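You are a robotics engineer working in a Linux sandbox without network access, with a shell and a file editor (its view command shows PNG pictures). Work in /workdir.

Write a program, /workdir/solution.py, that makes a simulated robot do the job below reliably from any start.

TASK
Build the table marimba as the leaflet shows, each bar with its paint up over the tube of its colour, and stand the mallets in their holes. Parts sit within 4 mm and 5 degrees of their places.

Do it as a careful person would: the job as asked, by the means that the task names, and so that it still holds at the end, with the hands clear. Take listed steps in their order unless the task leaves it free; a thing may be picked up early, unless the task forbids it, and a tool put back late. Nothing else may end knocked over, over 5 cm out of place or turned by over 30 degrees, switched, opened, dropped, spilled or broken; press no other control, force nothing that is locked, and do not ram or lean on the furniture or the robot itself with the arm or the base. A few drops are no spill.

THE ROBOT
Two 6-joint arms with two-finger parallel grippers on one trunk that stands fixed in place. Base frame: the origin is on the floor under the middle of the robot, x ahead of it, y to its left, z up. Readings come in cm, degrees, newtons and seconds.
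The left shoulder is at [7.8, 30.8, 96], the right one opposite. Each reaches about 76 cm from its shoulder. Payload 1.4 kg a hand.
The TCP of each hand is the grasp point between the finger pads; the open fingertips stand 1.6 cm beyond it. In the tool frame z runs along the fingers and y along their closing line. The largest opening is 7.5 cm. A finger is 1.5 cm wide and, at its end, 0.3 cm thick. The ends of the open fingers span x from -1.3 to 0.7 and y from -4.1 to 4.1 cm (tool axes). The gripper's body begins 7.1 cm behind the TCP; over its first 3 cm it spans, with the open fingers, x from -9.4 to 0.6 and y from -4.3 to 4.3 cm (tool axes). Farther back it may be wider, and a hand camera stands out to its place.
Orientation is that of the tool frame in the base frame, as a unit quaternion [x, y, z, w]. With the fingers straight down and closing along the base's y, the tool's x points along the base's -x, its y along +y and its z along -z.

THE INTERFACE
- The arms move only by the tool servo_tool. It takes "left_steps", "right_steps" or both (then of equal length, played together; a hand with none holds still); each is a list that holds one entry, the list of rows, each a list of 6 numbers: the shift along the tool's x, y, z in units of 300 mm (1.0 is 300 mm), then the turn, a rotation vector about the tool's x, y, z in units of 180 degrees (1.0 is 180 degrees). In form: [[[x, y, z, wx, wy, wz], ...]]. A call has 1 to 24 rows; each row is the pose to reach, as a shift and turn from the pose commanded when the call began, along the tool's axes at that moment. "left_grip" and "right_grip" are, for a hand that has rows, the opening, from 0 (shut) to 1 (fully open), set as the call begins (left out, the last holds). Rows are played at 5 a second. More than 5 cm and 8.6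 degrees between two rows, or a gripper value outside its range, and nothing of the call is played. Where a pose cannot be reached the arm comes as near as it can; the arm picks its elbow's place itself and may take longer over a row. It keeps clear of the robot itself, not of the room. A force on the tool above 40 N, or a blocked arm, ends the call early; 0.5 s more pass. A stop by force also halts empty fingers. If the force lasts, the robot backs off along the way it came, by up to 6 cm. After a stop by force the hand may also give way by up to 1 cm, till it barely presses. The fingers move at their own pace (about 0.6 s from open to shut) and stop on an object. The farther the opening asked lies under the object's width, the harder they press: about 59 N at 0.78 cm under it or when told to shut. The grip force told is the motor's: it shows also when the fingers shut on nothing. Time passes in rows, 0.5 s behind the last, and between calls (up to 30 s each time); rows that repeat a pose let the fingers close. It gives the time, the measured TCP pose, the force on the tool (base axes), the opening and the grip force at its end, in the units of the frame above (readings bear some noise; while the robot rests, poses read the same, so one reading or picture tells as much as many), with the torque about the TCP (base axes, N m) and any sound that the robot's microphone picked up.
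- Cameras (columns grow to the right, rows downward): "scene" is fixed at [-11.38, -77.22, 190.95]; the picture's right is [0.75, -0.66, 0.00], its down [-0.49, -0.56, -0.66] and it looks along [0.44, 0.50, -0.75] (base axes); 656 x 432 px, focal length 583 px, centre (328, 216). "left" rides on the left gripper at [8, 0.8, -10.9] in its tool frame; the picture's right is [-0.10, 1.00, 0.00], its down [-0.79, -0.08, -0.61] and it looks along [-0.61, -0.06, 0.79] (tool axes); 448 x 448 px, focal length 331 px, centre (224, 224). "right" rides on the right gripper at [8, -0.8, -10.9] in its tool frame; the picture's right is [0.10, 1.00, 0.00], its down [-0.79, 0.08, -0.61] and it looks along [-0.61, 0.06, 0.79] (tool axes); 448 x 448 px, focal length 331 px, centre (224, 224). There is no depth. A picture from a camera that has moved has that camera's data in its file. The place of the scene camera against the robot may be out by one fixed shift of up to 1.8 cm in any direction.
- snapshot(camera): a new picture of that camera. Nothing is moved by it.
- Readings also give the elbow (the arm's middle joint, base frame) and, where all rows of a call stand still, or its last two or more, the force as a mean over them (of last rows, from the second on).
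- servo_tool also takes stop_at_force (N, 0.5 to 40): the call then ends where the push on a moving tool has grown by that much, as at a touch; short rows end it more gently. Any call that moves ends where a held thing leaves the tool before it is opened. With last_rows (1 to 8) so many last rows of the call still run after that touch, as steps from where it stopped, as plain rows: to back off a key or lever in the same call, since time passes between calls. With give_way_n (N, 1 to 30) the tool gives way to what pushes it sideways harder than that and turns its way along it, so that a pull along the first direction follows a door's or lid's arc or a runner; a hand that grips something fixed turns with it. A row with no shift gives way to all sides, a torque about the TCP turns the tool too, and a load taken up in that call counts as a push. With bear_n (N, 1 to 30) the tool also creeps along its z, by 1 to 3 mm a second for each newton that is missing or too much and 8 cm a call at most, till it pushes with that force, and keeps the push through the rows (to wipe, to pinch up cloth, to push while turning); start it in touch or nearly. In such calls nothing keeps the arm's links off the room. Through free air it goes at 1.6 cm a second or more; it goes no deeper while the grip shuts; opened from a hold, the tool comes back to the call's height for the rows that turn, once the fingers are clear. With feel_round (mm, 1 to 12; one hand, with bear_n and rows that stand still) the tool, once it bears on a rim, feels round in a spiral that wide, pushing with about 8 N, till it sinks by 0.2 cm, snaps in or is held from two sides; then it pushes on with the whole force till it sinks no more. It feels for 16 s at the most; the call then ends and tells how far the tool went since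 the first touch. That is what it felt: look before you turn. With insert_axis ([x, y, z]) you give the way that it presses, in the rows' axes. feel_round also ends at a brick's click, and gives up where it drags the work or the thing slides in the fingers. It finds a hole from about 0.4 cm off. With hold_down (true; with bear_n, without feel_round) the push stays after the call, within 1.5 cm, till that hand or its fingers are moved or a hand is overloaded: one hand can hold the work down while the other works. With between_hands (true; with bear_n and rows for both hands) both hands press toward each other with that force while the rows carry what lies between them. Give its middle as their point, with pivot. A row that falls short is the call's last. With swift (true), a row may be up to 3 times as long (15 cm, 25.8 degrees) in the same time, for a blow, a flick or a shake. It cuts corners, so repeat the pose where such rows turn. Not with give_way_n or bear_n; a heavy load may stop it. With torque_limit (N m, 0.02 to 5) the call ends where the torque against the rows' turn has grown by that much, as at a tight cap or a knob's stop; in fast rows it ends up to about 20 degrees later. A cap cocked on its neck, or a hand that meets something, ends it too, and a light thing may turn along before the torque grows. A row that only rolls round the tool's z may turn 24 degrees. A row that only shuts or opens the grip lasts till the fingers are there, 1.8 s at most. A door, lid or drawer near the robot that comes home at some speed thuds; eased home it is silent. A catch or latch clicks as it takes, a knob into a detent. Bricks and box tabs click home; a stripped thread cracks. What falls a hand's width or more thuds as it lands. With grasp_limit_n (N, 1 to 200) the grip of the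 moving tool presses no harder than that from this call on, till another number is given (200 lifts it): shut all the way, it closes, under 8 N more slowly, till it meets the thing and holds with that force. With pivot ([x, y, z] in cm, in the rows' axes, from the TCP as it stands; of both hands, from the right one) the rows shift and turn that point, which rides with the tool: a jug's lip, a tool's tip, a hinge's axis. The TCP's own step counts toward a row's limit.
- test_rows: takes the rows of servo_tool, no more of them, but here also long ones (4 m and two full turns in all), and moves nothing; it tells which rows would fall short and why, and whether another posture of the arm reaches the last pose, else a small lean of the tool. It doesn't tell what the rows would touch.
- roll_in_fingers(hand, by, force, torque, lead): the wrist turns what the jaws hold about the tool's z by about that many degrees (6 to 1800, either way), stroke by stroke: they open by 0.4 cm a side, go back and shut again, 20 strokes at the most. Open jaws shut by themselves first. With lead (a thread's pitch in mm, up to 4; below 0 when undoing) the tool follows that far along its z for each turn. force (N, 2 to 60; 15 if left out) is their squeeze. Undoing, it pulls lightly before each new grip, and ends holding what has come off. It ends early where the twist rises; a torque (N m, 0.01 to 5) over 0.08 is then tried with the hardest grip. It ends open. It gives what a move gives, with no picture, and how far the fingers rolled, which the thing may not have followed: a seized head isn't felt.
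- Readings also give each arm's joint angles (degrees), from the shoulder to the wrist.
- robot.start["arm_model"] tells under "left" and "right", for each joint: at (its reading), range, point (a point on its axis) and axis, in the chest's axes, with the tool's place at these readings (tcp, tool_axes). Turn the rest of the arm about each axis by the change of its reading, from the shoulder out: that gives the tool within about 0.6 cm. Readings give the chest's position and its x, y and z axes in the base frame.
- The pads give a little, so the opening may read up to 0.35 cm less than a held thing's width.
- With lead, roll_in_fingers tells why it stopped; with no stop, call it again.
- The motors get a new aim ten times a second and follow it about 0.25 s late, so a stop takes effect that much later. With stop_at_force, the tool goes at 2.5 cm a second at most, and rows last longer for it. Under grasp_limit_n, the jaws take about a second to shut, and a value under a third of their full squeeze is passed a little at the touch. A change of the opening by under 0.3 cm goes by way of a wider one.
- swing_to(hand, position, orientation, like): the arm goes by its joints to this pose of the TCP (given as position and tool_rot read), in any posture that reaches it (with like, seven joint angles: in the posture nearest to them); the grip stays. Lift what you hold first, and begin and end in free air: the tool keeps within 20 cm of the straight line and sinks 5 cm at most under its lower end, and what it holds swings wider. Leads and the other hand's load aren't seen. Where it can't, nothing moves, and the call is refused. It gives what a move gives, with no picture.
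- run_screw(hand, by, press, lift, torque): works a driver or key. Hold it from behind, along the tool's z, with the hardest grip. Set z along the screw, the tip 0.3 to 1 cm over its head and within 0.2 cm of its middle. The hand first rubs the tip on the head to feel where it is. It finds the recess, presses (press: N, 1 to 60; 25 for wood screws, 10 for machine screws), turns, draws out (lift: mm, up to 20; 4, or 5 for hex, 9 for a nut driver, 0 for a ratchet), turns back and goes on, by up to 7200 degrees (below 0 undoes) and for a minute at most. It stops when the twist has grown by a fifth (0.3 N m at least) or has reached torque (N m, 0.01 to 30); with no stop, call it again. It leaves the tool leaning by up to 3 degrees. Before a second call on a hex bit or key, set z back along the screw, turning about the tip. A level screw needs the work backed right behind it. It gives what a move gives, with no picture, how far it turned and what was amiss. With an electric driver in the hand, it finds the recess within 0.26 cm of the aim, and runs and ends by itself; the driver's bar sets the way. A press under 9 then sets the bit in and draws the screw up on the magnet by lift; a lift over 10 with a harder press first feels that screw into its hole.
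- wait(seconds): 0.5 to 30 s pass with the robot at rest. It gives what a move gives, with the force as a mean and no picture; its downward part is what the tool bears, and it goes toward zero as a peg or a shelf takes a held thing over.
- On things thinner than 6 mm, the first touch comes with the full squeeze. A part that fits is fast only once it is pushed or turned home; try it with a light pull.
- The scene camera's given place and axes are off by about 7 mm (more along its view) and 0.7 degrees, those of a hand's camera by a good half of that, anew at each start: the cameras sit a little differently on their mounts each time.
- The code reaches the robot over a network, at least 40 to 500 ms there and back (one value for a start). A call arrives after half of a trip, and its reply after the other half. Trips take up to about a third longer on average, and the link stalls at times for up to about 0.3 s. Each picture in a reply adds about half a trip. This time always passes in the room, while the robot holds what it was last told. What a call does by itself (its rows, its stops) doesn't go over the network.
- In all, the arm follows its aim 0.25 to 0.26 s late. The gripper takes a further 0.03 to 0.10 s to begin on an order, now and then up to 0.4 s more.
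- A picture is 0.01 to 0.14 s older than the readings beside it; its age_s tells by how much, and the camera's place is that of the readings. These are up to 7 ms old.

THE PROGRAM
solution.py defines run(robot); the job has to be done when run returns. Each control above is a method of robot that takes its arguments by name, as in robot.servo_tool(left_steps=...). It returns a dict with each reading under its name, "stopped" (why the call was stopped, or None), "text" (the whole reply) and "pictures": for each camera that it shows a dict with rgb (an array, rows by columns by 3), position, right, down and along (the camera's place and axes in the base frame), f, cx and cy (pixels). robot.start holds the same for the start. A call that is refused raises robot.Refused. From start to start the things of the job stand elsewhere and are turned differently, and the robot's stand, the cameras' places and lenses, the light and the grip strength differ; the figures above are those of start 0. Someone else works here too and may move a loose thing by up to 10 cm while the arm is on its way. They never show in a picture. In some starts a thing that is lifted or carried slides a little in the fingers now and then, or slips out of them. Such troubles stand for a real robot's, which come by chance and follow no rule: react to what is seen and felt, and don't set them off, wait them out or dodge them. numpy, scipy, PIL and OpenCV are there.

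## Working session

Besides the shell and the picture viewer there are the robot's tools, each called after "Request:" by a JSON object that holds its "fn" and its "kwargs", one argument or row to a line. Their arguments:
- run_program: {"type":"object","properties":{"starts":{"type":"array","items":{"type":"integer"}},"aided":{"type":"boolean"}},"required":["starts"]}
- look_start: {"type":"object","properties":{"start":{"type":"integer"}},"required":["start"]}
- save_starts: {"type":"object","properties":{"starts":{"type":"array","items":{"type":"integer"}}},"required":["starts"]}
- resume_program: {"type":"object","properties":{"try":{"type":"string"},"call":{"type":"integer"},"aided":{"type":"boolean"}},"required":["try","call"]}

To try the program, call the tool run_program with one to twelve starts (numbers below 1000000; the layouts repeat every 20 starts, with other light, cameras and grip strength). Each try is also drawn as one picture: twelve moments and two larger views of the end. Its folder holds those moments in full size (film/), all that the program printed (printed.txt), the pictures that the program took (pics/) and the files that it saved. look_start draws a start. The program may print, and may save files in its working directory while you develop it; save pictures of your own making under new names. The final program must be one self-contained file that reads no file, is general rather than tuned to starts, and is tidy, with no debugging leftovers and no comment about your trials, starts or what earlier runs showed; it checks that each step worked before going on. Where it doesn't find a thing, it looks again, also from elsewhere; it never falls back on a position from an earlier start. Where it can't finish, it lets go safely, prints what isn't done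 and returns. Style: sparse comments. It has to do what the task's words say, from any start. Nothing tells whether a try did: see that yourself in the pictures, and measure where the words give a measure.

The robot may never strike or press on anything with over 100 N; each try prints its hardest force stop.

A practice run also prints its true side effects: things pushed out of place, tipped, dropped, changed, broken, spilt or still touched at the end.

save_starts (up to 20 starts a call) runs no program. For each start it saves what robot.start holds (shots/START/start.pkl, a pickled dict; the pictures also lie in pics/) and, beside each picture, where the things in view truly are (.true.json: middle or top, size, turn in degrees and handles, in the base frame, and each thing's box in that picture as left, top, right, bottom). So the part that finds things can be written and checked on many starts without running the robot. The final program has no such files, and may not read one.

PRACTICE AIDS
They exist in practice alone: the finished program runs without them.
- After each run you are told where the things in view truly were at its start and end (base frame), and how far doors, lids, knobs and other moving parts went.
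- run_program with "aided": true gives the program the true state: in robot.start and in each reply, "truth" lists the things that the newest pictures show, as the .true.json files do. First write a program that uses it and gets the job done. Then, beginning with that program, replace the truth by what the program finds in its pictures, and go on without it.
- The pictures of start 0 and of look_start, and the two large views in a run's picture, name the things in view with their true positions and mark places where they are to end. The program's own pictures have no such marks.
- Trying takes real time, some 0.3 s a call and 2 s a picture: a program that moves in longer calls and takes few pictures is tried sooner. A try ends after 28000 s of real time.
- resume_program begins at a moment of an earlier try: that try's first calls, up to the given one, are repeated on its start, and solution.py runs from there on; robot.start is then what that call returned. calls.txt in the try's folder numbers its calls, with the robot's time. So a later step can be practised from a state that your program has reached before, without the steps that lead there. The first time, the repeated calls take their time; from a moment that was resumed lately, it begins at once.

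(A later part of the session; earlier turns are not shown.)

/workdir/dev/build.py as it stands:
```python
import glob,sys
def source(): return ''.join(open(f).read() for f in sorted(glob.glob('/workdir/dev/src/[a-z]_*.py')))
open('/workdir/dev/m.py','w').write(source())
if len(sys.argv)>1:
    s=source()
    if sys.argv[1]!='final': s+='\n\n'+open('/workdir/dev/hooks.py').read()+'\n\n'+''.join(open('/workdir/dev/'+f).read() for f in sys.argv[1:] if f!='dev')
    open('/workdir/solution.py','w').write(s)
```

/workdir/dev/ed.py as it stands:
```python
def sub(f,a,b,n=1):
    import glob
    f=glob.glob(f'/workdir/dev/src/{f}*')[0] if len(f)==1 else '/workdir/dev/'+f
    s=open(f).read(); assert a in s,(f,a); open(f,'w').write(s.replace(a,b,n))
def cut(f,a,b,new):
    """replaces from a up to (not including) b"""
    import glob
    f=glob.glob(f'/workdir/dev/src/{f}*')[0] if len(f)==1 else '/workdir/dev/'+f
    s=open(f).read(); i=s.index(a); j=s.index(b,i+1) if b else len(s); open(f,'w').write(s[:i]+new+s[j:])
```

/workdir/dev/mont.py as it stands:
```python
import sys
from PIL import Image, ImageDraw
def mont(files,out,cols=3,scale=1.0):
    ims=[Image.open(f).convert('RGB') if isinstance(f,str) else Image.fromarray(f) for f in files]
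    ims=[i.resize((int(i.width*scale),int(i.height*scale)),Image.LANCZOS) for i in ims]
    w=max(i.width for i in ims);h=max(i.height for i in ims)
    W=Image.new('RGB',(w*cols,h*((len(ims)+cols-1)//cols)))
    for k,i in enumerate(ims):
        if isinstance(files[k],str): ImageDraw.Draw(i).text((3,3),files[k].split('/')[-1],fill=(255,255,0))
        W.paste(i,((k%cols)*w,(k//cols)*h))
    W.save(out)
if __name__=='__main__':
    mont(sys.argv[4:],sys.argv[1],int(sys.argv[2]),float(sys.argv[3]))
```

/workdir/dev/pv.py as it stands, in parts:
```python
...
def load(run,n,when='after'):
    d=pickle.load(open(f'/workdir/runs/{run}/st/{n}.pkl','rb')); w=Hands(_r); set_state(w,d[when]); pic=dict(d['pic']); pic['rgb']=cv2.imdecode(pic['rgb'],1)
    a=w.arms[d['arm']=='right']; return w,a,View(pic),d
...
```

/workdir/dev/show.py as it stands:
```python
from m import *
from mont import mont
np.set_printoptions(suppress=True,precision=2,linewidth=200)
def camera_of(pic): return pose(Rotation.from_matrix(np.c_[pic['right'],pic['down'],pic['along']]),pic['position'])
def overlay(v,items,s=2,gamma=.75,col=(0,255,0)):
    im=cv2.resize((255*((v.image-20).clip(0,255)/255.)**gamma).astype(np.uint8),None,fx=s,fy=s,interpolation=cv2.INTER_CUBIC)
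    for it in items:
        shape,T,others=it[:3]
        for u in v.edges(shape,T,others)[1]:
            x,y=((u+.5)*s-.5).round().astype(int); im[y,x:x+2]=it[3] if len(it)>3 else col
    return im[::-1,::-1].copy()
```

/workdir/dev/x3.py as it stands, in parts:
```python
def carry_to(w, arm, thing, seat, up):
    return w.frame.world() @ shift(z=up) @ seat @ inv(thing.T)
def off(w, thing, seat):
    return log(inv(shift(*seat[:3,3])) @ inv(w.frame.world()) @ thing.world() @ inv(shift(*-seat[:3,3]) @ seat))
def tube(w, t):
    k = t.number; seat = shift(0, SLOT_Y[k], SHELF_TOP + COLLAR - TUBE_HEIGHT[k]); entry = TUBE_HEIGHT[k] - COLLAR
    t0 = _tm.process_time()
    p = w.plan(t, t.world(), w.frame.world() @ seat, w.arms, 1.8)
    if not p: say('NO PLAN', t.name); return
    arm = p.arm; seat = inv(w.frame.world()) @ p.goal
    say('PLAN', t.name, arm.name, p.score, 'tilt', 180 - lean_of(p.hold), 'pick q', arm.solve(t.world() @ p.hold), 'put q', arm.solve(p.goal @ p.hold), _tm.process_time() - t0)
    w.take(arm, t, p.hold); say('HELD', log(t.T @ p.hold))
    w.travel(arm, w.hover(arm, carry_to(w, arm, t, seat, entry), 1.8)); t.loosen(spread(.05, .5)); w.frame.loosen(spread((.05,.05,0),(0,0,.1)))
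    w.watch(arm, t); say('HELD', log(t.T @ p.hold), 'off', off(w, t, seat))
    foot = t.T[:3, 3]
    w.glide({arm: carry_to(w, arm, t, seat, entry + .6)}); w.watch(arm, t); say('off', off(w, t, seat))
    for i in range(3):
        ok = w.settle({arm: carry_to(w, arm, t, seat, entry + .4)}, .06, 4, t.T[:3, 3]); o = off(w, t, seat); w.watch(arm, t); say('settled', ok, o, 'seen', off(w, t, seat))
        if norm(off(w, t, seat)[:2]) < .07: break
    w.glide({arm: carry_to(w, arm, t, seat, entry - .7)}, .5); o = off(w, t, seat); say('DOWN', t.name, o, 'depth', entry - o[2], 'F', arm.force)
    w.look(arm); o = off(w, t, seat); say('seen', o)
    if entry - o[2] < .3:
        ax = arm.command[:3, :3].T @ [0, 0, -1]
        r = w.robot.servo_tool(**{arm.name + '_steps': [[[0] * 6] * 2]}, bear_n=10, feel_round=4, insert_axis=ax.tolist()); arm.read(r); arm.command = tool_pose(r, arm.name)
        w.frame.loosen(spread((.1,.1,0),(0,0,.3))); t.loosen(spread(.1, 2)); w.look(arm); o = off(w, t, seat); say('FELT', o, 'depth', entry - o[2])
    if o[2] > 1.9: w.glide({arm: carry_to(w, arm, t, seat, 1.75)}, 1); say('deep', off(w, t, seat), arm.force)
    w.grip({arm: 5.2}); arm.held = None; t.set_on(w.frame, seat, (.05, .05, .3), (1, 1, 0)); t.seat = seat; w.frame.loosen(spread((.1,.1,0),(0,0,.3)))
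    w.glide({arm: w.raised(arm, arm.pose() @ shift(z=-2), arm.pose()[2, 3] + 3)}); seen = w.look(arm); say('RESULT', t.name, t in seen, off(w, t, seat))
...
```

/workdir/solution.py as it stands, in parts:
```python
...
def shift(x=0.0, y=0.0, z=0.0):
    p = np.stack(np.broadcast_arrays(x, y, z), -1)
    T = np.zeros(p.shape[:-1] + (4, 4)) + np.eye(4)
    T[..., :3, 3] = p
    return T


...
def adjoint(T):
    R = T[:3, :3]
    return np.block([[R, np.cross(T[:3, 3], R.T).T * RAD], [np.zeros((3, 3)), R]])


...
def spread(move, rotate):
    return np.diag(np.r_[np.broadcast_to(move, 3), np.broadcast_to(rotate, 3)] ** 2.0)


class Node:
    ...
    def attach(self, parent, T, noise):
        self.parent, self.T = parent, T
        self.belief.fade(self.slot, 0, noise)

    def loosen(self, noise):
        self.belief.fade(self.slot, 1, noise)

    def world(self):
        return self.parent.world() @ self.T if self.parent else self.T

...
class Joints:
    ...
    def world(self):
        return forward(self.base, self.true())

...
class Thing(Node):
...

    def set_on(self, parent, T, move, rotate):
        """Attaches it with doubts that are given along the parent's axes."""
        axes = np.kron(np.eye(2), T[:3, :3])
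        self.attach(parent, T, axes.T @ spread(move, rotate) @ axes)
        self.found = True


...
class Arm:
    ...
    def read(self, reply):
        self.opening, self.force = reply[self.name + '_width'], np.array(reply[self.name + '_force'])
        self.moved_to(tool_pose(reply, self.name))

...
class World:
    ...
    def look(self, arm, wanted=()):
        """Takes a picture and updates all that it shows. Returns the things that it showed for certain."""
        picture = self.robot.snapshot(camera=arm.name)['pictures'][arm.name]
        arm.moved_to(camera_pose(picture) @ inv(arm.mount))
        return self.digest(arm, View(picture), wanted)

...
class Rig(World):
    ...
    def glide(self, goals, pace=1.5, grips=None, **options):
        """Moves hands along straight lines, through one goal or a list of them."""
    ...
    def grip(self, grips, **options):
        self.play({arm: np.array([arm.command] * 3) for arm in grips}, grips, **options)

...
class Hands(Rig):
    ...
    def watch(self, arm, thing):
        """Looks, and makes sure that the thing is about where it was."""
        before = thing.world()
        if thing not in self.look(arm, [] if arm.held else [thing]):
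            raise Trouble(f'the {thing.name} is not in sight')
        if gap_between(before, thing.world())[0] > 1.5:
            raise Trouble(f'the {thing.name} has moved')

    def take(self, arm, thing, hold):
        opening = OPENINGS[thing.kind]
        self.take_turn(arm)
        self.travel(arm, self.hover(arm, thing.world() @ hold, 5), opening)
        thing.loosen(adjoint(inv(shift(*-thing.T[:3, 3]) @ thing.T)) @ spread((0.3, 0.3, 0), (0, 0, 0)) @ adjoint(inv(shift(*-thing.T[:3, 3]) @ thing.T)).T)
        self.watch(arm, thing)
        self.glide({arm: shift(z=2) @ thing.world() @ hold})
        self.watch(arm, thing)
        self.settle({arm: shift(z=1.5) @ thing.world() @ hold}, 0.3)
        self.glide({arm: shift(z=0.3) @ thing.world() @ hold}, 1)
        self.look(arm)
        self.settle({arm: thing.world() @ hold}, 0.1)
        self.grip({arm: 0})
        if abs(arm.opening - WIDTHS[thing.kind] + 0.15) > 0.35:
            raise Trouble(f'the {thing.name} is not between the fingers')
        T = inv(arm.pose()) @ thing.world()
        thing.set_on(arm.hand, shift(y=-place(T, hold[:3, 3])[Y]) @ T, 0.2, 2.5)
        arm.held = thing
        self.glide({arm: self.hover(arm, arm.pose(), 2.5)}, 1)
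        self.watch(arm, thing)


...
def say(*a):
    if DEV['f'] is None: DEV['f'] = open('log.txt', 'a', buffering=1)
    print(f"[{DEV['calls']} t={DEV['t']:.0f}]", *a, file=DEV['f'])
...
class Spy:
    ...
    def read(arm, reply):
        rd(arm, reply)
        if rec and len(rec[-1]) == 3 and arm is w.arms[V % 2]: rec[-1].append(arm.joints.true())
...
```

```bash
cd /workdir/dev; cat > /tmp/e.py <<'EOF'
from ed import *
cut('h', "        thing.loosen(adjoint(", "        self.grip({arm: 0})", '''        thing.nudge(0.3, 0)
        self.watch(arm, thing)
        self.glide({arm: shift(z=2) @ thing.world() @ hold})
        self.watch(arm, thing)
        self.glide({arm: shift(z=0.8) @ thing.world() @ hold}, 1)
        self.look(arm)
        self.glide({arm: thing.world() @ hold}, 0.5)
''')
cut('d', "    def set_on(", None, '''    def level_doubt(self, move, rotate):
        """Doubts that are given along the parent's axes, in the thing's own."""
        axes = np.kron(np.eye(2), self.T[:3, :3])
        return axes.T @ spread(move, rotate) @ axes

    def set_on(self, parent, T, move, rotate):
        self.T, self.found = T, True
        self.attach(parent, T, self.level_doubt(move, rotate))

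    def nudge(self, move, rotate):
        """It may have slid on what it stands on."""
        self.loosen(self.level_doubt((move, move, 0), (0, 0, rotate)))
''')
cut('x3.py', "    foot = t.T", "    w.look(arm); o = off", '''    w.glide({arm: carry_to(w, arm, t, seat, entry + 1.0)}); w.watch(arm, t); say('off', off(w, t, seat))
    w.glide({arm: carry_to(w, arm, t, seat, entry + .5)}, .5); w.watch(arm, t); say('off', off(w, t, seat))
    w.glide({arm: carry_to(w, arm, t, seat, entry - .7)}, .25); o = off(w, t, seat); say('DOWN', t.name, o, 'depth', entry - o[2], 'F', arm.force)
''')
EOF
python /tmp/e.py 2>&1 || (cp /tmp/e.py e_.py; python e_.py); python build.py x3.py; python -c "import ast;ast.parse(open('/workdir/solution.py').read())"
```

```text
Traceback (most recent call last):
  File "/tmp/e.py", line 1, in <module>
    from ed import *
ModuleNotFoundError: No module named 'ed'
```

Request:
{"fn": "run_program", "kwargs": {
  "starts": [0,8,13]
}}

```text
start 0: the program ran to its end; ended at 257 s after 196 calls; force stops 0; side effects: none; picture: runs/014_start0/film.png
truly, at the start (base frame, cm): marimba frame middle [63.3, -0.7, 80.5], turned -99.0 degrees; pin rail middle [44.7, -1.2, 76.2], turned -94.0 degrees; marimba mallet middle [38.4, 13.9, 76.6], turned -3.0 degrees; pin rail middle [49.2, -1.0, 76.2], turned -90.0 degrees; marimba mallet middle [37.8, -10.4, 76.6], turned -5.0 degrees; red-rimmed bamboo tube middle [45.0, 32.7, 78.2], turned -89.0 degrees; red-tipped marimba bar middle [64.4, 35.8, 74.9], turned 2.0 degrees; orange-rimmed bamboo tube middle [44.0, 25.2, 77.8], turned -90.0 degrees; orange-tipped marimba bar middle [72.7, -38.0, 74.9], turned 9.0 degrees; yellow-rimmed bamboo tube middle [44.0, -38.4,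 77.4], turned -90.0 degrees; yellow-tipped marimba bar middle [50.6, 35.3, 74.9], turned 1.0 degrees; green-rimmed bamboo tube middle [42.5, 48.1, 77.2], turned -69.0 degrees; green-tipped marimba bar middle [72.1, 34.0, 74.9], turned -10.0 degrees; teal-rimmed bamboo tube middle [38.6, -26.9, 76.9], turned -80.0 degrees; teal-tipped marimba bar middle [50.4, -34.3, 74.9], turned 3.0 degrees; blue-rimmed bamboo tube middle [39.2, 30.8, 76.6], turned -90.0 degrees
truly, at the end (base frame, cm): marimba frame middle [63.3, -0.7, 80.5], turned -99.0 degrees; pin rail middle [44.7, -1.2, 76.2], turned -94.0 degrees; marimba mallet middle [38.4, 13.9, 76.6], turned -3.0 degrees; pin rail middle [49.2, -1.0, 76.2], turned -90.0 degrees; marimba mallet middle [37.8, -10.4, 76.6], turned -5.0 degrees; red-rimmed bamboo tube middle [65.8, 14.5, 81.3], turned -107.0 degrees; red-tipped marimba bar middle [64.4, 35.8, 74.9], turned 2.0 degrees; orange-rimmed bamboo tube middle [65.0, 10.2, 81.7], turned -125.0 degrees; orange-tipped marimba bar middle [72.7, -38.0, 74.9], turned 9.0 degrees; yellow-rimmed bamboo tube middle [64.4, 5.8, 82.1], turned -33.0 degrees; yellow-tipped marimba bar middle [50.6, 35.3, 74.9], turned 1.0 degrees; green-rimmed bamboo tube middle [63.6, 1.4, 82.3], turned -126.0 degrees; green-tipped marimba bar middle [72.1, 34.0, 74.9], turned -10.0 degrees; teal-rimmed bamboo tube middle [62.9, -2.9, 82.6], turned -40.0 degrees; teal-tipped marimba bar middle [50.4, -34.3, 74.9], turned 3.0 degrees; blue-rimmed bamboo tube middle [62.3, -7.2, 82.9], turned -135.0 degrees
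missing []

start 8: the program ran to its end; ended at 171 s after 100 calls; force stops 0; side effects: marimba tube yellow is still touched; picture: runs/014_start8/film.png
truly, at the start (base frame, cm): marimba frame middle [57.8, 11.9, 80.5], turned -92.0 degrees; pin rail middle [41.1, 14.2, 76.2], turned -90.0 degrees; marimba mallet middle [33.8, 24.9, 76.6], turned 10.0 degrees; pin rail middle [44.9, 14.7, 76.2], turned -91.0 degrees; marimba mallet middle [34.1, 1.4, 76.6], turned 8.0 degrees; red-rimmed bamboo tube middle [39.7, 52.4, 78.2], turned -91.0 degrees; red-tipped marimba bar middle [59.2, 50.8, 74.9], turned 0.0 degrees; orange-rimmed bamboo tube middle [36.3, 38.6, 77.8], turned -77.0 degrees; orange-tipped marimba bar middle [76.4, -19.7, 74.9], turned 0.0 degrees; yellow-rimmed bamboo tube middle [37.1, -23.4, 77.4], turned -84.0 degrees; yellow-tipped marimba bar middle [46.3, 50.5, 74.9], turned 5.0 degrees; green-rimmed bamboo tube middle [38.4, 63.1, 77.2], turned -119.0 degrees; green-tipped marimba bar middle [67.0, 52.4, 74.9], turned -12.0 degrees; teal-rimmed bamboo tube middle [34.1, -11.8, 76.9], turned -91.0 degrees; teal-tipped marimba bar middle [45.7, -20.2, 74.9], turned 8.0 degrees; blue-rimmed bamboo tube middle [34.7, 46.2, 76.6], turned -109.0 degrees
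truly, at the end (base frame, cm): marimba frame middle [56.7, 10.2, 80.5], turned -95.0 degrees; pin rail middle [41.1, 14.2, 76.2], turned -90.0 degrees; marimba mallet middle [33.8, 24.9, 76.6], turned 10.0 degrees; pin rail middle [44.9, 14.7, 76.2], turned -91.0 degrees; marimba mallet middle [34.1, 1.4, 76.6], turned 8.0 degrees; red-rimmed bamboo tube middle [58.2, 25.5, 81.3], turned -136.0 degrees; red-tipped marimba bar middle [59.2, 50.8, 74.9], turned 0.0 degrees; orange-rimmed bamboo tube middle [57.7, 21.2, 81.9], turned -145.0 degrees; orange-tipped marimba bar middle [76.4, -19.7, 74.9], turned 0.0 degrees; yellow-rimmed bamboo tube middle [59.0, 17.8, 88.2], turned -70.0 degrees; yellow-tipped marimba bar middle [46.3, 50.5, 74.9], turned 5.0 degrees; green-rimmed bamboo tube middle [56.9, 12.3, 82.3], turned 166.0 degrees; green-tipped marimba bar middle [67.0, 52.4, 74.9], turned -12.0 degrees; teal-tipped marimba bar middle [45.7, -20.2, 74.9], turned 8.0 degrees; blue-rimmed bamboo tube middle [34.7, 46.2, 76.6], turned -109.0 degrees; blue-tipped marimba bar middle [60.2, -20.1, 74.9], turned 7.0 degrees
missing []
^^^^^^^^^^^^^
  File "solution.py", line 1237, in tube
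    w.watch(arm, t); say('HELD', log(t.T @ p.hold), 'off', off(w, t, seat))
    ~~~~~~~^^^^^^^^
  File "solution.py", line 1127, in watch
    raise Trouble(f'the {thing.name} is not in sight')
<run_path>.Trouble: the yellow tube is not in sight

start 13: the program ran to its end; ended at 273 s after 194 calls; force stops 0; side effects: marimba tube purple is still touched; picture: runs/014_start13/film.png
truly, at the start (base frame, cm): marimba frame middle [65.1, -1.1, 80.5], turned -73.0 degrees; pin rail middle [44.9, -1.2, 76.2], turned -89.0 degrees; marimba mallet middle [38.5, 16.8, 76.6], turned 1.0 degrees; pin rail middle [49.2, -1.0, 76.2], turned -90.0 degrees; marimba mallet middle [37.9, -13.5, 76.6], turned 2.0 degrees; red-rimmed bamboo tube middle [45.2, 39.6, 78.2], turned -91.0 degrees; red-tipped marimba bar middle [63.6, 34.8, 74.9], turned 2.0 degrees; orange-rimmed bamboo tube middle [44.7, 26.9, 77.8], turned -87.0 degrees; orange-tipped marimba bar middle [70.5, -35.1, 74.9], turned -4.0 degrees; yellow-rimmed bamboo tube middle [44.0, -38.4, 77.4], turned -90.0 degrees; yellow-tipped marimba bar middle [51.2, 35.0, 74.9], turned -1.0 degrees; green-rimmed bamboo tube middle [40.3, 47.4, 77.2], turned -81.0 degrees; green-tipped marimba bar middle [78.8, 32.1, 74.9], turned 12.0 degrees; teal-rimmed bamboo tube middle [39.7, -26.5, 76.9], turned -88.0 degrees; teal-tipped marimba bar middle [50.5, -38.9, 74.9], turned -1.0 degrees; blue-rimmed bamboo tube middle [44.8, 33.0, 76.6], turned -114.0 degrees
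truly, at the end (base frame, cm): marimba frame middle [65.1, -1.1, 80.5], turned -73.0 degrees; pin rail middle [44.9, -1.2, 76.2], turned -89.0 degrees; marimba mallet middle [38.5, 16.8, 76.6], turned 1.0 degrees; pin rail middle [49.2, -1.0, 76.2], turned -90.0 degrees; marimba mallet middle [37.9, -13.5, 76.6], turned 2.0 degrees; red-rimmed bamboo tube middle [60.4, 13.6, 81.3], turned -116.0 degrees; red-tipped marimba bar middle [63.6, 34.8, 74.9], turned 2.0 degrees; orange-tipped marimba bar middle [70.5, -35.1, 74.9], turned -4.0 degrees; yellow-tipped marimba bar middle [51.2, 35.0, 74.9], turned -1.0 degrees; green-rimmed bamboo tube middle [64.4, 1.0, 82.3], turned -131.0 degrees; green-tipped marimba bar middle [78.8, 32.1, 74.9], turned 12.0 degrees; teal-rimmed bamboo tube middle [39.7, -26.5, 76.9], turned -88.0 degrees; teal-tipped marimba bar middle [50.5, -38.9, 74.9], turned -1.0 degrees; blue-rimmed bamboo tube middle [68.6, -7.6, 86.2], turned -157.0 degrees; blue-tipped marimba bar middle [63.8, -33.4, 74.9], turned -1.0 degrees; purple-rimmed bamboo tube middle [67.7, -12.5, 86.3], turned -91.0 degrees
missing []
to(w, arm, t, seat, entry + 1.0)}); w.watch(arm, t); say('off', off(w, t, seat))
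    ~~~~~~~^^^^^^^^^^^^^^^^^^^^^^^^^^^^^^^^^^^^^^^^^^^^^^^
  File "solution.py", line 939, in glide
    raise Trouble(f'the {arm.name} arm cannot reach that far')
<run_path>.Trouble: the right arm cannot reach that far
```

```bash
cd /workdir/runs; for d in 014_*; do echo == $d; grep -E "DOWN|FELT|RESULT|>>|Trouble|NO PLAN|deep" $d/log.txt | cut -c1-220; done
```

```text
== 014_start0
[36 t=54] DOWN red tube [-0.05  0.03  5.82 -0.21  0.   -0.07] depth 0.6629441096639921 F [ 2.5 -1.2 -0.9]
[38 t=56] deep [-0.08 -0.02  1.73 -0.06  0.25  0.08] [1.5 0.2 0.6]
[41 t=58] RESULT red tube True [0.01 0.01 0.02 0.03 0.01 0.  ]
[58 t=79] DOWN orange tube [ 0.07 -0.02  5.17 -0.02 -0.15  0.16] depth 0.4056239953308012 F [ 0.4 -0.9  0.3]
[60 t=81] deep [ 0.05 -0.02  2.05 -0.05 -0.35  0.03] [ 0.9 -0.2  0.9]
[63 t=84] RESULT orange tube True [-0.01 -0.01  0.02 -0.07 -0.12  0.  ]
[80 t=107] DOWN green tube [0.03 0.01 3.98 0.03 0.07 0.07] depth 0.49702455646252997 F [-0.2  0.5  0.7]
[82 t=109] deep [ 0.06  0.01  1.84  0.01 -0.03 -0.  ] [-0.7  0.2  0.3]
[85 t=112] RESULT green tube True [ 0.01  0.02  0.02 -0.12 -0.03 -0.  ]
[103 t=139] DOWN yellow tube [-0.15  0.01  4.14  0.07 -0.03  0.13] depth 0.6370878609822048 F [-0.4 -0.6  0.7]
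[105 t=141] deep [-0.15 -0.04  1.85  0.13  0.36 -0.15] [-0.1 -0.7  1.6]
[108 t=144] RESULT yellow tube True [-0.03  0.02  0.05 -0.04  0.02  0.  ]
[125 t=166] DOWN white tube [ 0.03  0.02  1.57 -0.12  0.27 -0.02] depth 0.9617023471610637 F [-0.2  0.2 -0.1]
[129 t=170] RESULT white tube True [ 0.01 -0.01  0.08  0.13 -0.05  0.  ]
[146 t=193] DOWN blue tube [-0.11  0.05  2.36 -0.06  0.37 -0.07] depth 0.9221905049785155 F [0.1 0.4 0. ]
[148 t=195] deep [-0.06 -0.    1.64  0.01  0.29 -0.08] [-0.4  0.6  0.3]
[151 t=198] RESULT blue tube True [ 0.01 -0.    0.05 -0.05  0.13  0.  ]
[168 t=222] DOWN purple tube [ 0.07  0.14  2.28  0.13 -0.31  0.1 ] depth 0.5546719376863809 F [1.3 0.4 0.8]
[170 t=224] deep [ 0.03  0.23  1.56  0.44 -0.17  0.35] [1.2 0.7 0.2]
[173 t=226] RESULT purple tube True [-0.03  0.01  0.05  0.04 -0.36  0.  ]
[190 t=247] DOWN teal tube [-0.06 -0.07  2.82  0.03  0.31  0.09] depth 0.9564069320724107 F [-0.8  0.6  1. ]
[192 t=249] deep [-0.11 -0.09  1.24 -0.25  0.2  -0.04] [-0.9 -1.  -0.6]
[195 t=252] RESULT teal tube True [-0.01 -0.    0.05  0.03 -0.19 -0.  ]
== 014_start13
[62 t=94] DOWN red tube [ 0.04 -0.    5.96  0.    0.01  0.  ] depth 0.5207800758305963 F [ 2.1 -1.2  0.4]
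[64 t=96] deep [ 0.06  0.03  1.73  0.16  0.24 -0.01] [ 1.1  0.  -0.1]
[67 t=99] RESULT red tube True [ 0.01  0.01  0.03 -0.21 -0.01 -0.  ]
[84 t=118] DOWN orange tube [ 0.07 -0.05  4.95 -0.11  0.05 -0.1 ] depth 0.6299354367499763 F [ 0.8 -0.1  0. ]
[86 t=120] deep [ 0.1  -0.    1.8   0.03 -0.22  0.04] [1.4 0.4 0.8]
[89 t=122] RESULT orange tube True [ 0.03  0.02  0.04 -0.01 -0.24  0.  ]
[106 t=143] DOWN green tube [ 0.07 -0.11  4.19 -0.32  0.02 -0.07] depth 0.28652812806063377 F [ 3.6 -1.9  0. ]
[108 t=145] deep [ 0.05  0.06  1.73  0.14 -0.15  0.02] [-0.1  0.7  0.4]
[111 t=148] RESULT green tube True [ 0.01  0.    0.03 -0.12 -0.11  0.  ]
[129 t=172] DOWN yellow tube [-0.03  0.02  4.28 -0.24  0.15 -0.02] depth 0.5027810996291313 F [-0.1  0.   0. ]
[131 t=174] deep [-0.08  0.09  1.82 -0.07  0.32  0.08] [-0.3 -0.2 -0.3]
[134 t=177] RESULT yellow tube True [-0.01  0.    0.06  0.18  0.02  0.  ]
[151 t=198] DOWN white tube [-0.07  0.13  1.52  0.12  0.35  0.16] depth 1.0079963262991627 F [0.5 0.1 0.8]
[155 t=201] RESULT white tube True [-0.02  0.03  0.07 -0.11 -0.53 -0.  ]
[173 t=225] DOWN blue tube [ 0.09 -0.21  3.85 -1.   -0.64  0.04] depth -0.5682802685679755 F [-1.2  1.3 -0.3]
[175 t=246]    >> the left tool went since the first touch: [-0.03, -0.09, -0.14]
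[176 t=246] FELT [ 1.31 -1.92  3.35 -9.08 -7.56  3.06] depth -0.0731170902075613
[177 t=248]    >> stops so far: 1
[177 t=248]    >> stopped in row 6 (left hand): the arm was blocked; the commanded pose is now the measured one
[177 t=248] deep [ 1.06 -1.9   3.8  -4.76 -3.15 -0.07] [ 0.9 -0.9 -0.3]
[178 t=250]    >> stops so far: 1
[179 t=251]    >> stops so far: 1
[180 t=251] RESULT blue tube False [ 0.  0.  0. -0. -0.  0.]
[181 t=255]    >> stops so far: 1
[182 t=258]    >> stops so far: 1
[183 t=261]    >> stops so far: 1
[185 t=262]    >> stops so far: 1
[187 t=264]    >> stops so far: 1
[189 t=265]    >> stops so far: 1
[190 t=266]    >> stops so far: 1
[191 t=267]    >> stops so far: 1
[193 t=273]    >> stops so far: 1
    raise Trouble(f'the {arm.name} arm cannot reach that far')
<run_path>.Trouble: the right arm cannot reach that far
== 014_start8
[37 t=61] DOWN red tube [-0.15  0.03  5.58  0.05  0.31  0.08] depth 0.9011814586198268 F [-0.4 -0.5  0.2]
[39 t=64] deep [ 0.03  0.    1.66  0.08 -0.17 -0.13] [-0.7  0.1 -0.3]
[42 t=67] RESULT red tube True [ 0.02 -0.01  0.06  0.03 -0.03  0.  ]
[59 t=92] DOWN orange tube [ 0.02 -0.03  5.09 -0.01 -0.3   0.17] depth 0.49265994323926243 F [ 1.1 -0.9 -0.8]
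[61 t=94] deep [-0.05 -0.1   1.24 -0.14 -0.12  0.1 ] [ 1.5 -0.5  1.3]
[64 t=97] RESULT orange tube True [ 0.   -0.01  0.08  0.1  -0.15 -0.  ]
[82 t=125] DOWN green tube [ 0.14 -0.11  4.32 -0.11 -0.54  0.12] depth 0.16135055250114316 F [ 1.9 -1.4  0.7]
[84 t=146]    >> the left tool went since the first touch: [-0.03, -0.01, -0.01]
[85 t=146] FELT [ 0.25 -0.14  0.19 -0.9  -1.76  0.53] depth 4.292795936493287
[88 t=150] RESULT green tube True [ 0.   -0.02  0.07 -0.07 -0.06 -0.  ]
    raise Trouble(f'the {thing.name} is not in sight')
<run_path>.Trouble: the yellow tube is not in sight
```

```bash
cd /workdir/runs; awk '/PLAN green/,0' 014_start8/log.txt | cut -c1-330 | tail -42
```

```text
[77 t=119] PIC 33 left at [57.25 14.79 90.69] corr [ 0.06  0.16  0.1  -0.33  0.12  0.28] 0.1s +frame 396 e0.87 c0.2/0.0/5 s3 | +green tube 108 e0.85 c-0.2/-0.6/21 s0 | +orange tube 72 e0.99 c0.9/0.9/13 s1 | +orange bar 104 e0.97 c0.8/1.0/16 s0
[77 t=119] HELD [ 0.12  0.01 -0.1   0.85 -0.43 -0.33] off [-0.04 -0.08  5.28  0.79  0.65 -0.37]
[78 t=121] mv left n=1 to [57.23 14.94 90.9 ] err [-0.14 -0.17 -0.3 ] dq [-0.32  0.35 -0.06  0.19  0.37  0.13] last [ 0.35 -1.65  2.76 -1.94 -0.54  0.25] F [ 0.4 -0.4 -0.5] w 3.67 
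[79 t=121] PIC 34 left at [57.11 14.86 90.55] corr [ 0.03  0.1   0.04 -0.1   0.05  0.  ] 0.1s +frame 394 e0.89 c-0.0/0.0/6 s2 | +green tube 109 e0.84 c-0.2/-0.5/21 s0 | +orange tube 77 e0.97 c0.8/0.8/15 s0 | +orange bar 102 e0.97 c0.7/1.0/16 s0
[79 t=121] off [-0.17 -0.06  5.15  0.36  0.44  0.01]
[80 t=123] mv left n=1 to [57.23 14.94 90.4 ] err [ 0.04 -0.07  0.19] dq [-0.16 -0.22  0.03 -0.11  0.27 -0.22] last [ 0.23 -0.57  1.53 -1.48 -0.31 -0.12] F [1.7 0.  0.4] w 3.67 
[81 t=123] PIC 35 left at [57.27 14.9  90.57] corr [ 0.02  0.03  0.01 -0.06  0.02 -0.03] 0.1s +frame 384 e0.88 c0.2/0.0/5 s1 | +green tube 109 e0.87 c-0.2/-0.6/21 s0 | +orange tube 70 e0.97 c0.8/0.8/14 s0 | +orange bar 102 e0.97 c0.7/1.0/16 s0
[81 t=123] off [ 0.06 -0.04  5.16  0.19 -0.21 -0.18]
[82 t=125] mv left n=6 to [57.23 14.94 89.21] err [ 0.08 -0.08  0.52] dq [-0.09 -0.4  -0.33  0.19  0.17  0.16] last [ 0.01 -0.01  0.39 -0.36 -0.02  0.02] F [ 1.9 -1.4  0.7] w 3.67 
[82 t=125] DOWN green tube [ 0.14 -0.11  4.32 -0.11 -0.54  0.12] depth 0.16135055250114316 F [ 1.9 -1.4  0.7]
[83 t=125] PIC 36 left at [57.32 14.88 89.74] corr [-0.03  0.07 -0.02 -0.08  0.    0.06] 0.1s +frame 379 e0.89 c0.4/0.0/4 s1 | +green tube 94 e0.89 c-0.3/-0.5/21 s0 | +orange tube 70 e1.00 c0.9/1.0/13 s0 | +orange bar 102 e0.97 c0.7/1.0/16 s0
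[83 t=125] seen [ 0.15 -0.09  4.33 -0.12 -0.51  0.05]
[84 t=146]    >> the left tool went since the first touch: [-0.03, -0.01, -0.01]
[85 t=146] PIC 37 left at [57.26 14.89 85.64] corr [-0.15  0.2  -0.25 -0.19 -0.01 -0.18] 0.1s +frame 383 e0.88 c-0.4/-0.8/10 s5 | +green tube 86 e0.90 c-0.8/-0.8/18 s1 | +orange tube 66 e0.94 c0.5/0.4/14 s0 | +orange bar 88 e0.94 c0.5/1.0/15 s1
[85 t=146] FELT [ 0.25 -0.14  0.19 -0.9  -1.76  0.53] depth 4.292795936493287
[87 t=150] mv left n=3 to [56.87 15.21 88.7 ] err [ 0.84 -0.09 -2.65] dq [ 0.18  3.13  0.51 -3.78  0.01  0.24] last [ 0.01 -1.   -0.27  1.26 -0.   -0.01] F [ 1.1  0.3 -0.2] w 5.18 
[88 t=150] PIC 38 left at [57.67 15.08 85.72] corr [ 0.14 -0.02  0.27 -0.03  0.1   0.03] 0.1s +frame 327 e0.88 c-0.3/-0.4/9 s15 | +green tube 106 e0.84 c-0.3/-0.2/19 s0 | +orange tube 61 e0.92 c0.5/0.6/13 s0 | +orange bar 87 e0.86 c0.5/1.0/13 s0
[88 t=150] RESULT green tube True [ 0.   -0.02  0.07 -0.07 -0.06 -0.  ]
[88 t=150] PLAN yellow tube left 2.2372696512629457 tilt 36.0 pick q (array([-58.97,  63.23,  38.23,  42.49,  -3.39,  -4.01]), np.float64(14.223844665557728)) put q (array([ -6.66,  42.7 ,  64.1 ,  45.98, -24.83, -38.79]), np.float64(39.316228983842585)) 0.043486086999999785
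[89 t=155] mv left n=18 to [ 36.86 -22.49  85.85] err [ 0.8  -0.45 -3.22] dq [ 0.57  4.33 -1.04 -3.27 -0.54 -0.04] last [ 0.    0.03  3.15 -3.18 -0.   -0.  ] F [-0.4  1.3  0.2] w 5.58 
[90 t=155] PIC 39 left at [ 37.94 -22.43  82.22] corr [ 0.51  0.54  0.12 -0.03  0.43  0.49] 0.1s +white tube 39 e0.97 c0.9/0.9/7 s14 | +yellow tube 119 e0.83 c0.4/0.1/24 s1 | +teal bar 144 e0.84 c1.0/1.0/10 s2 | +purple tube 28 e0.92 c0.7/0.9/8 s0 | +white bar 101 e0.89 c1.0/1.0/8 s1 | -blue bar 12 e0.95 c0.0/0.0/0 s0
[91 t=157] mv left n=1 to [ 36.93 -22.53  82.84] err [ 0.66 -0.61 -1.9 ] dq [ 0.35  2.91 -0.87 -3.05 -0.48 -0.27] last [-1.07 -2.68  4.1  -1.8   1.29  0.97] F [-0.1 -0.7  0.2] w 5.58 
[92 t=157] PIC 40 left at [ 37.49 -23.18  80.8 ] corr [ 0.09 -0.02  0.12  0.04  0.2   0.18] 0.1s +white tube 59 e0.98 c0.6/0.6/10 s2 | +yellow tube 115 e0.85 c0.0/-0.4/23 s1 | +teal bar 145 e0.84 c1.0/1.0/9 s1 | +purple tube 29 e0.70 c-0.5/-0.5/5 s0 | +white bar 87 e0.89 c0.9/1.0/7 s1
[93 t=158] mv left n=2 to [ 36.94 -22.49  81.61] err [ 0.4  -0.53 -1.96] dq [ 0.24  3.18 -1.51 -2.07 -0.62 -0.01] last [-0.13 -1.34  1.55  0.17  0.33  0.11] F [ 0.3 -1.5  1.7] w 5.58 
[94 t=158] PIC 41 left at [ 37.32 -22.99  79.63] corr [ 0.02  0.02  0.02 -0.04  0.09  0.09] 0.1s +white tube 81 e0.98 c0.4/0.3/15 s1 | +yellow tube 108 e0.88 c-0.1/-0.5/22 s0 | +teal bar 143 e0.86 c1.0/1.0/9 s1 | +purple tube 17 e0.83 c0.3/-0.5/3 s0 | +white bar 84 e0.85 c0.8/1.0/7 s0
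[95 t=161] mv left n=3 to [ 36.93 -22.49  80.81] err [ 0.24 -0.27 -2.57] dq [ 0.18  3.66 -1.42 -1.84 -0.41  0.04] last [-0.07 -0.77  0.68  0.2   0.19  0.  ] F [ 1.7 -1.8 -0.3] w 5.58 
[97 t=164] mv left n=3 to [ 37.16 -22.78  80.8 ] err [ 0.43 -0.7  -1.48] dq [ 0.    2.9  -1.91 -1.91  0.06  0.03] last [ 0.   -0.49 -0.75  1.24  0.    0.  ] F [-1.1  1.9  0.1] w 3.6 
[98 t=164] PIC 42 left at [ 37.57 -23.4   79.22] corr [ 0.13  0.06  0.01 -0.05  0.11  0.08] 0.1s +white tube 80 e0.98 c0.5/0.5/14 s2 | +yellow tube 100 e0.74 c-0.0/-0.6/23 s1 | +teal bar 142 e0.88 c0.9/1.0/9 s0 | +white bar 83 e0.87 c0.7/1.0/7 s0
[98 t=164] HELD [-1.35  0.01 -2.26 -0.13 -0.63  0.22]
[99 t=170] mv left n=22 to [57.17 19.21 89.69] err [ 1.29 -0.53 -1.06] dq [-0.17  1.96 -0.11 -4.04 -0.65  0.31] last [ 0.    0.41  2.56 -2.97  0.    0.  ] F [-0.6  0.5  5.7] w 3.56 
[100 t=170] PIC 43 left at [58.44 18.68 88.61] corr [ 0.  0.  0. -0. -0.  0.] 0.2s -frame 469 e0.28 c1.0/1.0/4 s15 | -yellow tube 106 e0.34 c-0.1/-0.7/23 s0 | -red tube 21 e0.12 c-0.3/-0.3/3 s3 | -orange tube 87 e0.19 c0.0/0.0/17 s18 | -green tube 80 e0.22 c-0.6/-0.6/17 s3 | -white bar 13 e0.61 c-1.0/-1.0/2 s0
[100 t=170] Traceback (most recent call last):
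  File "solution.py", line 1255, in run
    if w.tubes[k].found: tube(w, w.tubes[k])
                         ~~~~^^^^^^^^^^^^^^^
  File "solution.py", line 1237, in tube
    w.watch(arm, t); say('HELD', log(t.T @ p.hold), 'off', off(w, t, seat))
    ~~~~~~~^^^^^^^^
  File "solution.py", line 1127, in watch
    raise Trouble(f'the {thing.name} is not in sight')
<run_path>.Trouble: the yellow tube is not in sight
```

```bash
cd /workdir/runs; awk '/PLAN blue/,/RESULT blue/' 014_start13/log.txt | cut -c1-300
```

```text
[155 t=201] PLAN blue tube left 0.9895852219294093 tilt 59.999999999999986 pick q (array([  2.07,  28.08, 139.07, -47.13,   3.74,   2.26]), np.float64(20.934172165882813)) put q (array([-32.11,  74.01,  21.55,  24.39,  -1.58,  -0.86]), np.float64(4.548268807813827)) 0.015428566000000643
[156 t=205] mv right n=17 to [ 30.02 -41.97 100.11] err [ 0.1  -0.02  0.23] dq [ 0.08 -0.16 -0.42  0.13 -0.01  0.09] last [-1.14 -1.35  1.12  1.73 -0.13  0.22] F [ 1.9 -0.3  0.5] w 5.19 
[157 t=208] mv left n=12 to [44.57 32.3  83.89] err [-0.06 -0.11 -0.33] dq [-0.22  0.48 -0.28  0.54  0.17  0.08] last [-1.1   0.21  3.01 -6.08  0.2   0.58] F [-0.8 -1.1  0.7] w 5.63 
[158 t=208] PIC 68 left at [44.36 32.14 83.71] corr [-0.07 -0.03 -0.2   0.16 -0.13 -0.02] 0.1s +frame 76 e0.92 c0.0/0.0/0 s2 | +blue tube 97 e0.90 c-0.0/-0.2/21 s0 | +yellow bar 204 e0.91 c0.6/0.5/14 s1 | +purple bar 72 e0.93 c-0.2/0.1/12 s0 | +red bar 108 e0.94 c-0.2/0.0/14 s0 | +green bar 104 e0.9
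[159 t=210] mv left n=2 to [44.51 32.31 80.76] err [-0.16  0.12 -0.28] dq [ 0.15  0.44  0.09 -0.13  0.01 -0.32] last [ 0.1   4.74  0.32 -5.38 -0.   -0.1 ] F [ 0.6 -0.7  0.9] w 5.63 
[160 t=210] PIC 69 left at [44.31 32.43 80.49] corr [-0.03  0.   -0.02  0.05  0.07 -0.12] 0.1s +frame 74 e0.91 c0.0/0.0/0 s0 | +blue tube 109 e0.86 c-0.4/-0.8/23 s0 | +yellow bar 201 e0.95 c-0.1/-0.3/14 s2 | +purple bar 78 e0.96 c-0.4/-0.3/12 s0 | +red bar 89 e0.89 c-0.0/0.0/12 s0 | +green bar 36 e0
[161 t=211] mv left n=1 to [44.52 32.3  79.59] err [-0.13  0.11 -0.37] dq [ 0.07  0.72 -0.04 -0.24  0.26  0.08] last [-0.2   3.43 -0.11 -3.91  0.    0.09] F [-0.4  0.2  0. ] w 5.63 
[162 t=211] PIC 70 left at [44.34 32.41 79.21] corr [ 0.01  0.03 -0.04 -0.03  0.12  0.07] 0.1s +frame 66 e0.89 c0.0/0.0/0 s1 | +blue tube 86 e0.80 c0.0/-1.0/12 s1 | +yellow bar 198 e0.96 c-0.3/-0.4/14 s1 | +purple bar 74 e0.88 c-0.6/-0.6/12 s0 | +red bar 83 e0.88 c-0.7/-0.9/12 s0 | -green bar 35 e0.
[163 t=212] mv left n=1 to [44.53 32.3  78.79] err [ 0.02 -0.12 -0.25] dq [-0.19  0.44 -0.34  0.35 -0.01 -0.09] last [-0.08  1.91 -0.15 -2.33 -0.21 -0.05] F [0.7 0.2 1.8] w 5.63 
[165 t=215] mv left n=3 to [44.71 32.13 80.99] err [ 0.18 -0.14  0.29] dq [-0.07 -0.44 -0.14  0.16 -0.36 -0.06] last [ 0.   -2.31 -0.03  2.35 -0.   -0.  ] F [-0.2 -0.5 -1.9] w 3.81 
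[166 t=215] PIC 71 left at [44.85 31.85 81.28] corr [-0.03 -0.11 -0.04  0.13 -0.05  0.04] 0.1s +frame 78 e0.94 c0.0/0.0/0 s1 | +blue tube 66 e0.83 c0.2/-0.8/10 s0 | +yellow bar 252 e0.95 c0.0/-0.0/16 s2 | +purple bar 87 e0.92 c-0.5/-0.3/13 s0 | +red bar 91 e0.86 c-0.2/-0.2/12 s0 | +green bar 53 e0.8
[166 t=215] HELD [-0.2   0.01 -0.23 -0.48  0.24 -0.02]
[167 t=220] mv left n=21 to [66.29 -8.21 88.7 ] err [-0.09 -0.34  0.69] dq [-0.29  0.75 -2.82  1.7   0.13  0.21] last [-0.    4.18 -5.44  1.25  0.    0.  ] F [ 0.9 -0.6 -0.6] w 3.81 
[168 t=220] PIC 72 left at [66.19 -8.59 89.57] corr [-0.06 -0.03 -0.05 -0.13 -0.15  0.44] 0.1s +frame 471 e0.85 c-0.3/-0.8/14 s2 | +green tube 28 e1.00 c0.4/0.4/5 s0 | +blue tube 65 e0.79 c0.3/-0.8/10 s0 | +white tube 70 e0.98 c0.3/0.4/16 s2
[168 t=220] HELD [-0.23  0.01 -0.19 -0.43  0.3  -0.11] off [-0.02 -0.39  4.93 -0.3  -0.62 -0.05]
[169 t=221] mv left n=1 to [66.15 -8.22 88.91] err [-0.09 -0.23 -0.34] dq [-0.22  0.3   0.16 -0.45  0.13  0.06] last [ 0.32 -1.2   3.41 -1.57 -0.37  0.09] F [ 1.4 -0.9  0.7] w 3.81 
[170 t=221] PIC 73 left at [65.98 -8.36 87.95] corr [0.56 0.01 0.21 0.07 0.31 0.21] 0.1s -frame 465 e0.43 c-0.1/-0.4/17 s3 | +green tube 44 e0.93 c-0.5/-0.5/6 s23 | +blue tube 66 e0.83 c0.2/-0.8/10 s0 | +white tube 67 e0.80 c0.3/0.4/16 s14
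[170 t=221] off [-0.24 -0.04  3.32  0.33  0.1  -0.15]
[171 t=223] mv left n=2 to [66.19 -8.25 88.45] err [-0.07  0.05 -0.44] dq [ 0.02  0.55 -0.51  0.49 -0.09 -0.12] last [ 0.1   0.22 -0.84  0.46 -0.06  0.05] F [-0.8  0.2  0.3] w 3.81 
[172 t=223] PIC 74 left at [66.03 -8.1  88.02] corr [ 0.04  0.05 -0.09 -0.12  0.16 -0.02] 0.1s +frame 456 e0.81 c-0.1/-0.4/19 s2 | +green tube 45 e0.89 c-0.6/-0.6/10 s0 | +blue tube 66 e0.84 c0.2/-0.8/10 s0 | +white tube 65 e0.91 c0.3/0.4/16 s0
[172 t=223] off [-0.13  0.22  3.39  0.55  0.44 -0.02]
[173 t=225] mv left n=4 to [66.19 -8.26 87.27] err [ 0.05 -0.1   1.19] dq [-0.03 -1.68  1.51 -0.96 -0.    0.13] last [-0.01 -0.04  0.56 -0.67  0.01  0.01] F [-1.2  1.3 -0.3] w 3.81 
[173 t=225] DOWN blue tube [ 0.09 -0.21  3.85 -1.   -0.64  0.04] depth -0.5682802685679755 F [-1.2  1.3 -0.3]
[174 t=225] PIC 75 left at [66.21 -8.41 88.36] corr [0.06 0.   0.05 0.03 0.11 0.08] 0.1s +frame 442 e0.82 c-0.2/-0.3/17 s1 | +green tube 38 e0.82 c-0.5/-0.5/6 s0 | +blue tube 66 e0.83 c0.3/-0.8/10 s0 | +white tube 66 e0.87 c0.1/0.1/16 s0
[174 t=225] seen [ 0.02 -0.23  3.75 -0.89 -0.57 -0.01]
[175 t=246]    >> the left tool went since the first touch: [-0.03, -0.09, -0.14]
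[176 t=246] PIC 76 left at [67.28 -9.26 87.74] corr [-0.08 -0.15 -0.02  0.02 -0.1   0.1 ] 0.1s +frame 81 e0.90 c0.4/0.0/8 s2
[176 t=246] FELT [ 1.31 -1.92  3.35 -9.08 -7.56  3.06] depth -0.0731170902075613
[177 t=248]    >> stops so far: 1
[177 t=248]    >> stopped in row 6 (left hand): the arm was blocked; the commanded pose is now the measured one
[177 t=248] mv left n=5 to [66.28 -8.16 86.42] err [ 1.18 -1.3   1.91] dq [-0.3   1.92 -3.85 -3.73 -0.15  0.71] last [ 0.13  1.63 -4.15  4.33 -0.49 -0.35] F [ 0.9 -0.9 -0.3] w 3.77 SHORT
[177 t=248] deep [ 1.06 -1.9   3.8  -4.76 -3.15 -0.07] [ 0.9 -0.9 -0.3]
[178 t=250]    >> stops so far: 1
[179 t=251]    >> stops so far: 1
[179 t=251] mv left n=3 to [65.92 -8.34 91.18] err [ 0.03  0.13 -0.26] dq [ 0.19  0.44 -0.71  0.84 -0.51 -0.58] last [ 0.03 -2.8   3.48 -0.67 -0.02 -0.01] F [ 3.1 -1.8  0.9] w 5.19 
[180 t=251] PIC 77 left at [65.9  -8.11 90.45] corr [ 0.45  0.04  0.14 -0.15  0.43  0.27] 0.1s +frame 370 e0.84 c-0.4/-0.6/12 s9 | +green tube 26 e1.00 c0.6/0.6/3 s0 | -blue tube 61 e0.26 c-0.9/-1.0/17 s6 | +white tube 72 e0.96 c0.3/0.3/16 s0
[180 t=251] RESULT blue tube False [ 0.  0.  0. -0. -0.  0.]
```

```bash
cd /workdir/dev; python pv.py 014_start13 72 73 74 75; python - <<'EOF'
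import pickle
for n in range(70,78):
    d=pickle.load(open(f'/workdir/runs/014_start13/st/{n}.pkl','rb')); print(n,d['pic'].get('age_s'),d['pic']['position'])
EOF
```

```text
70 0.123 [30.74 31.94 77.48]
71 0.112 [31.25 31.77 79.36]
72 0.101 [55.89  1.06 87.59]
73 0.108 [55.85  1.42 86.73]
74 0.104 [55.94  1.63 86.78]
75 0.122 [55.96  1.01 86.69]
76 0.129 [57.18 -0.54 83.29]
77 0.108 [55.98  1.63 88.04]
```

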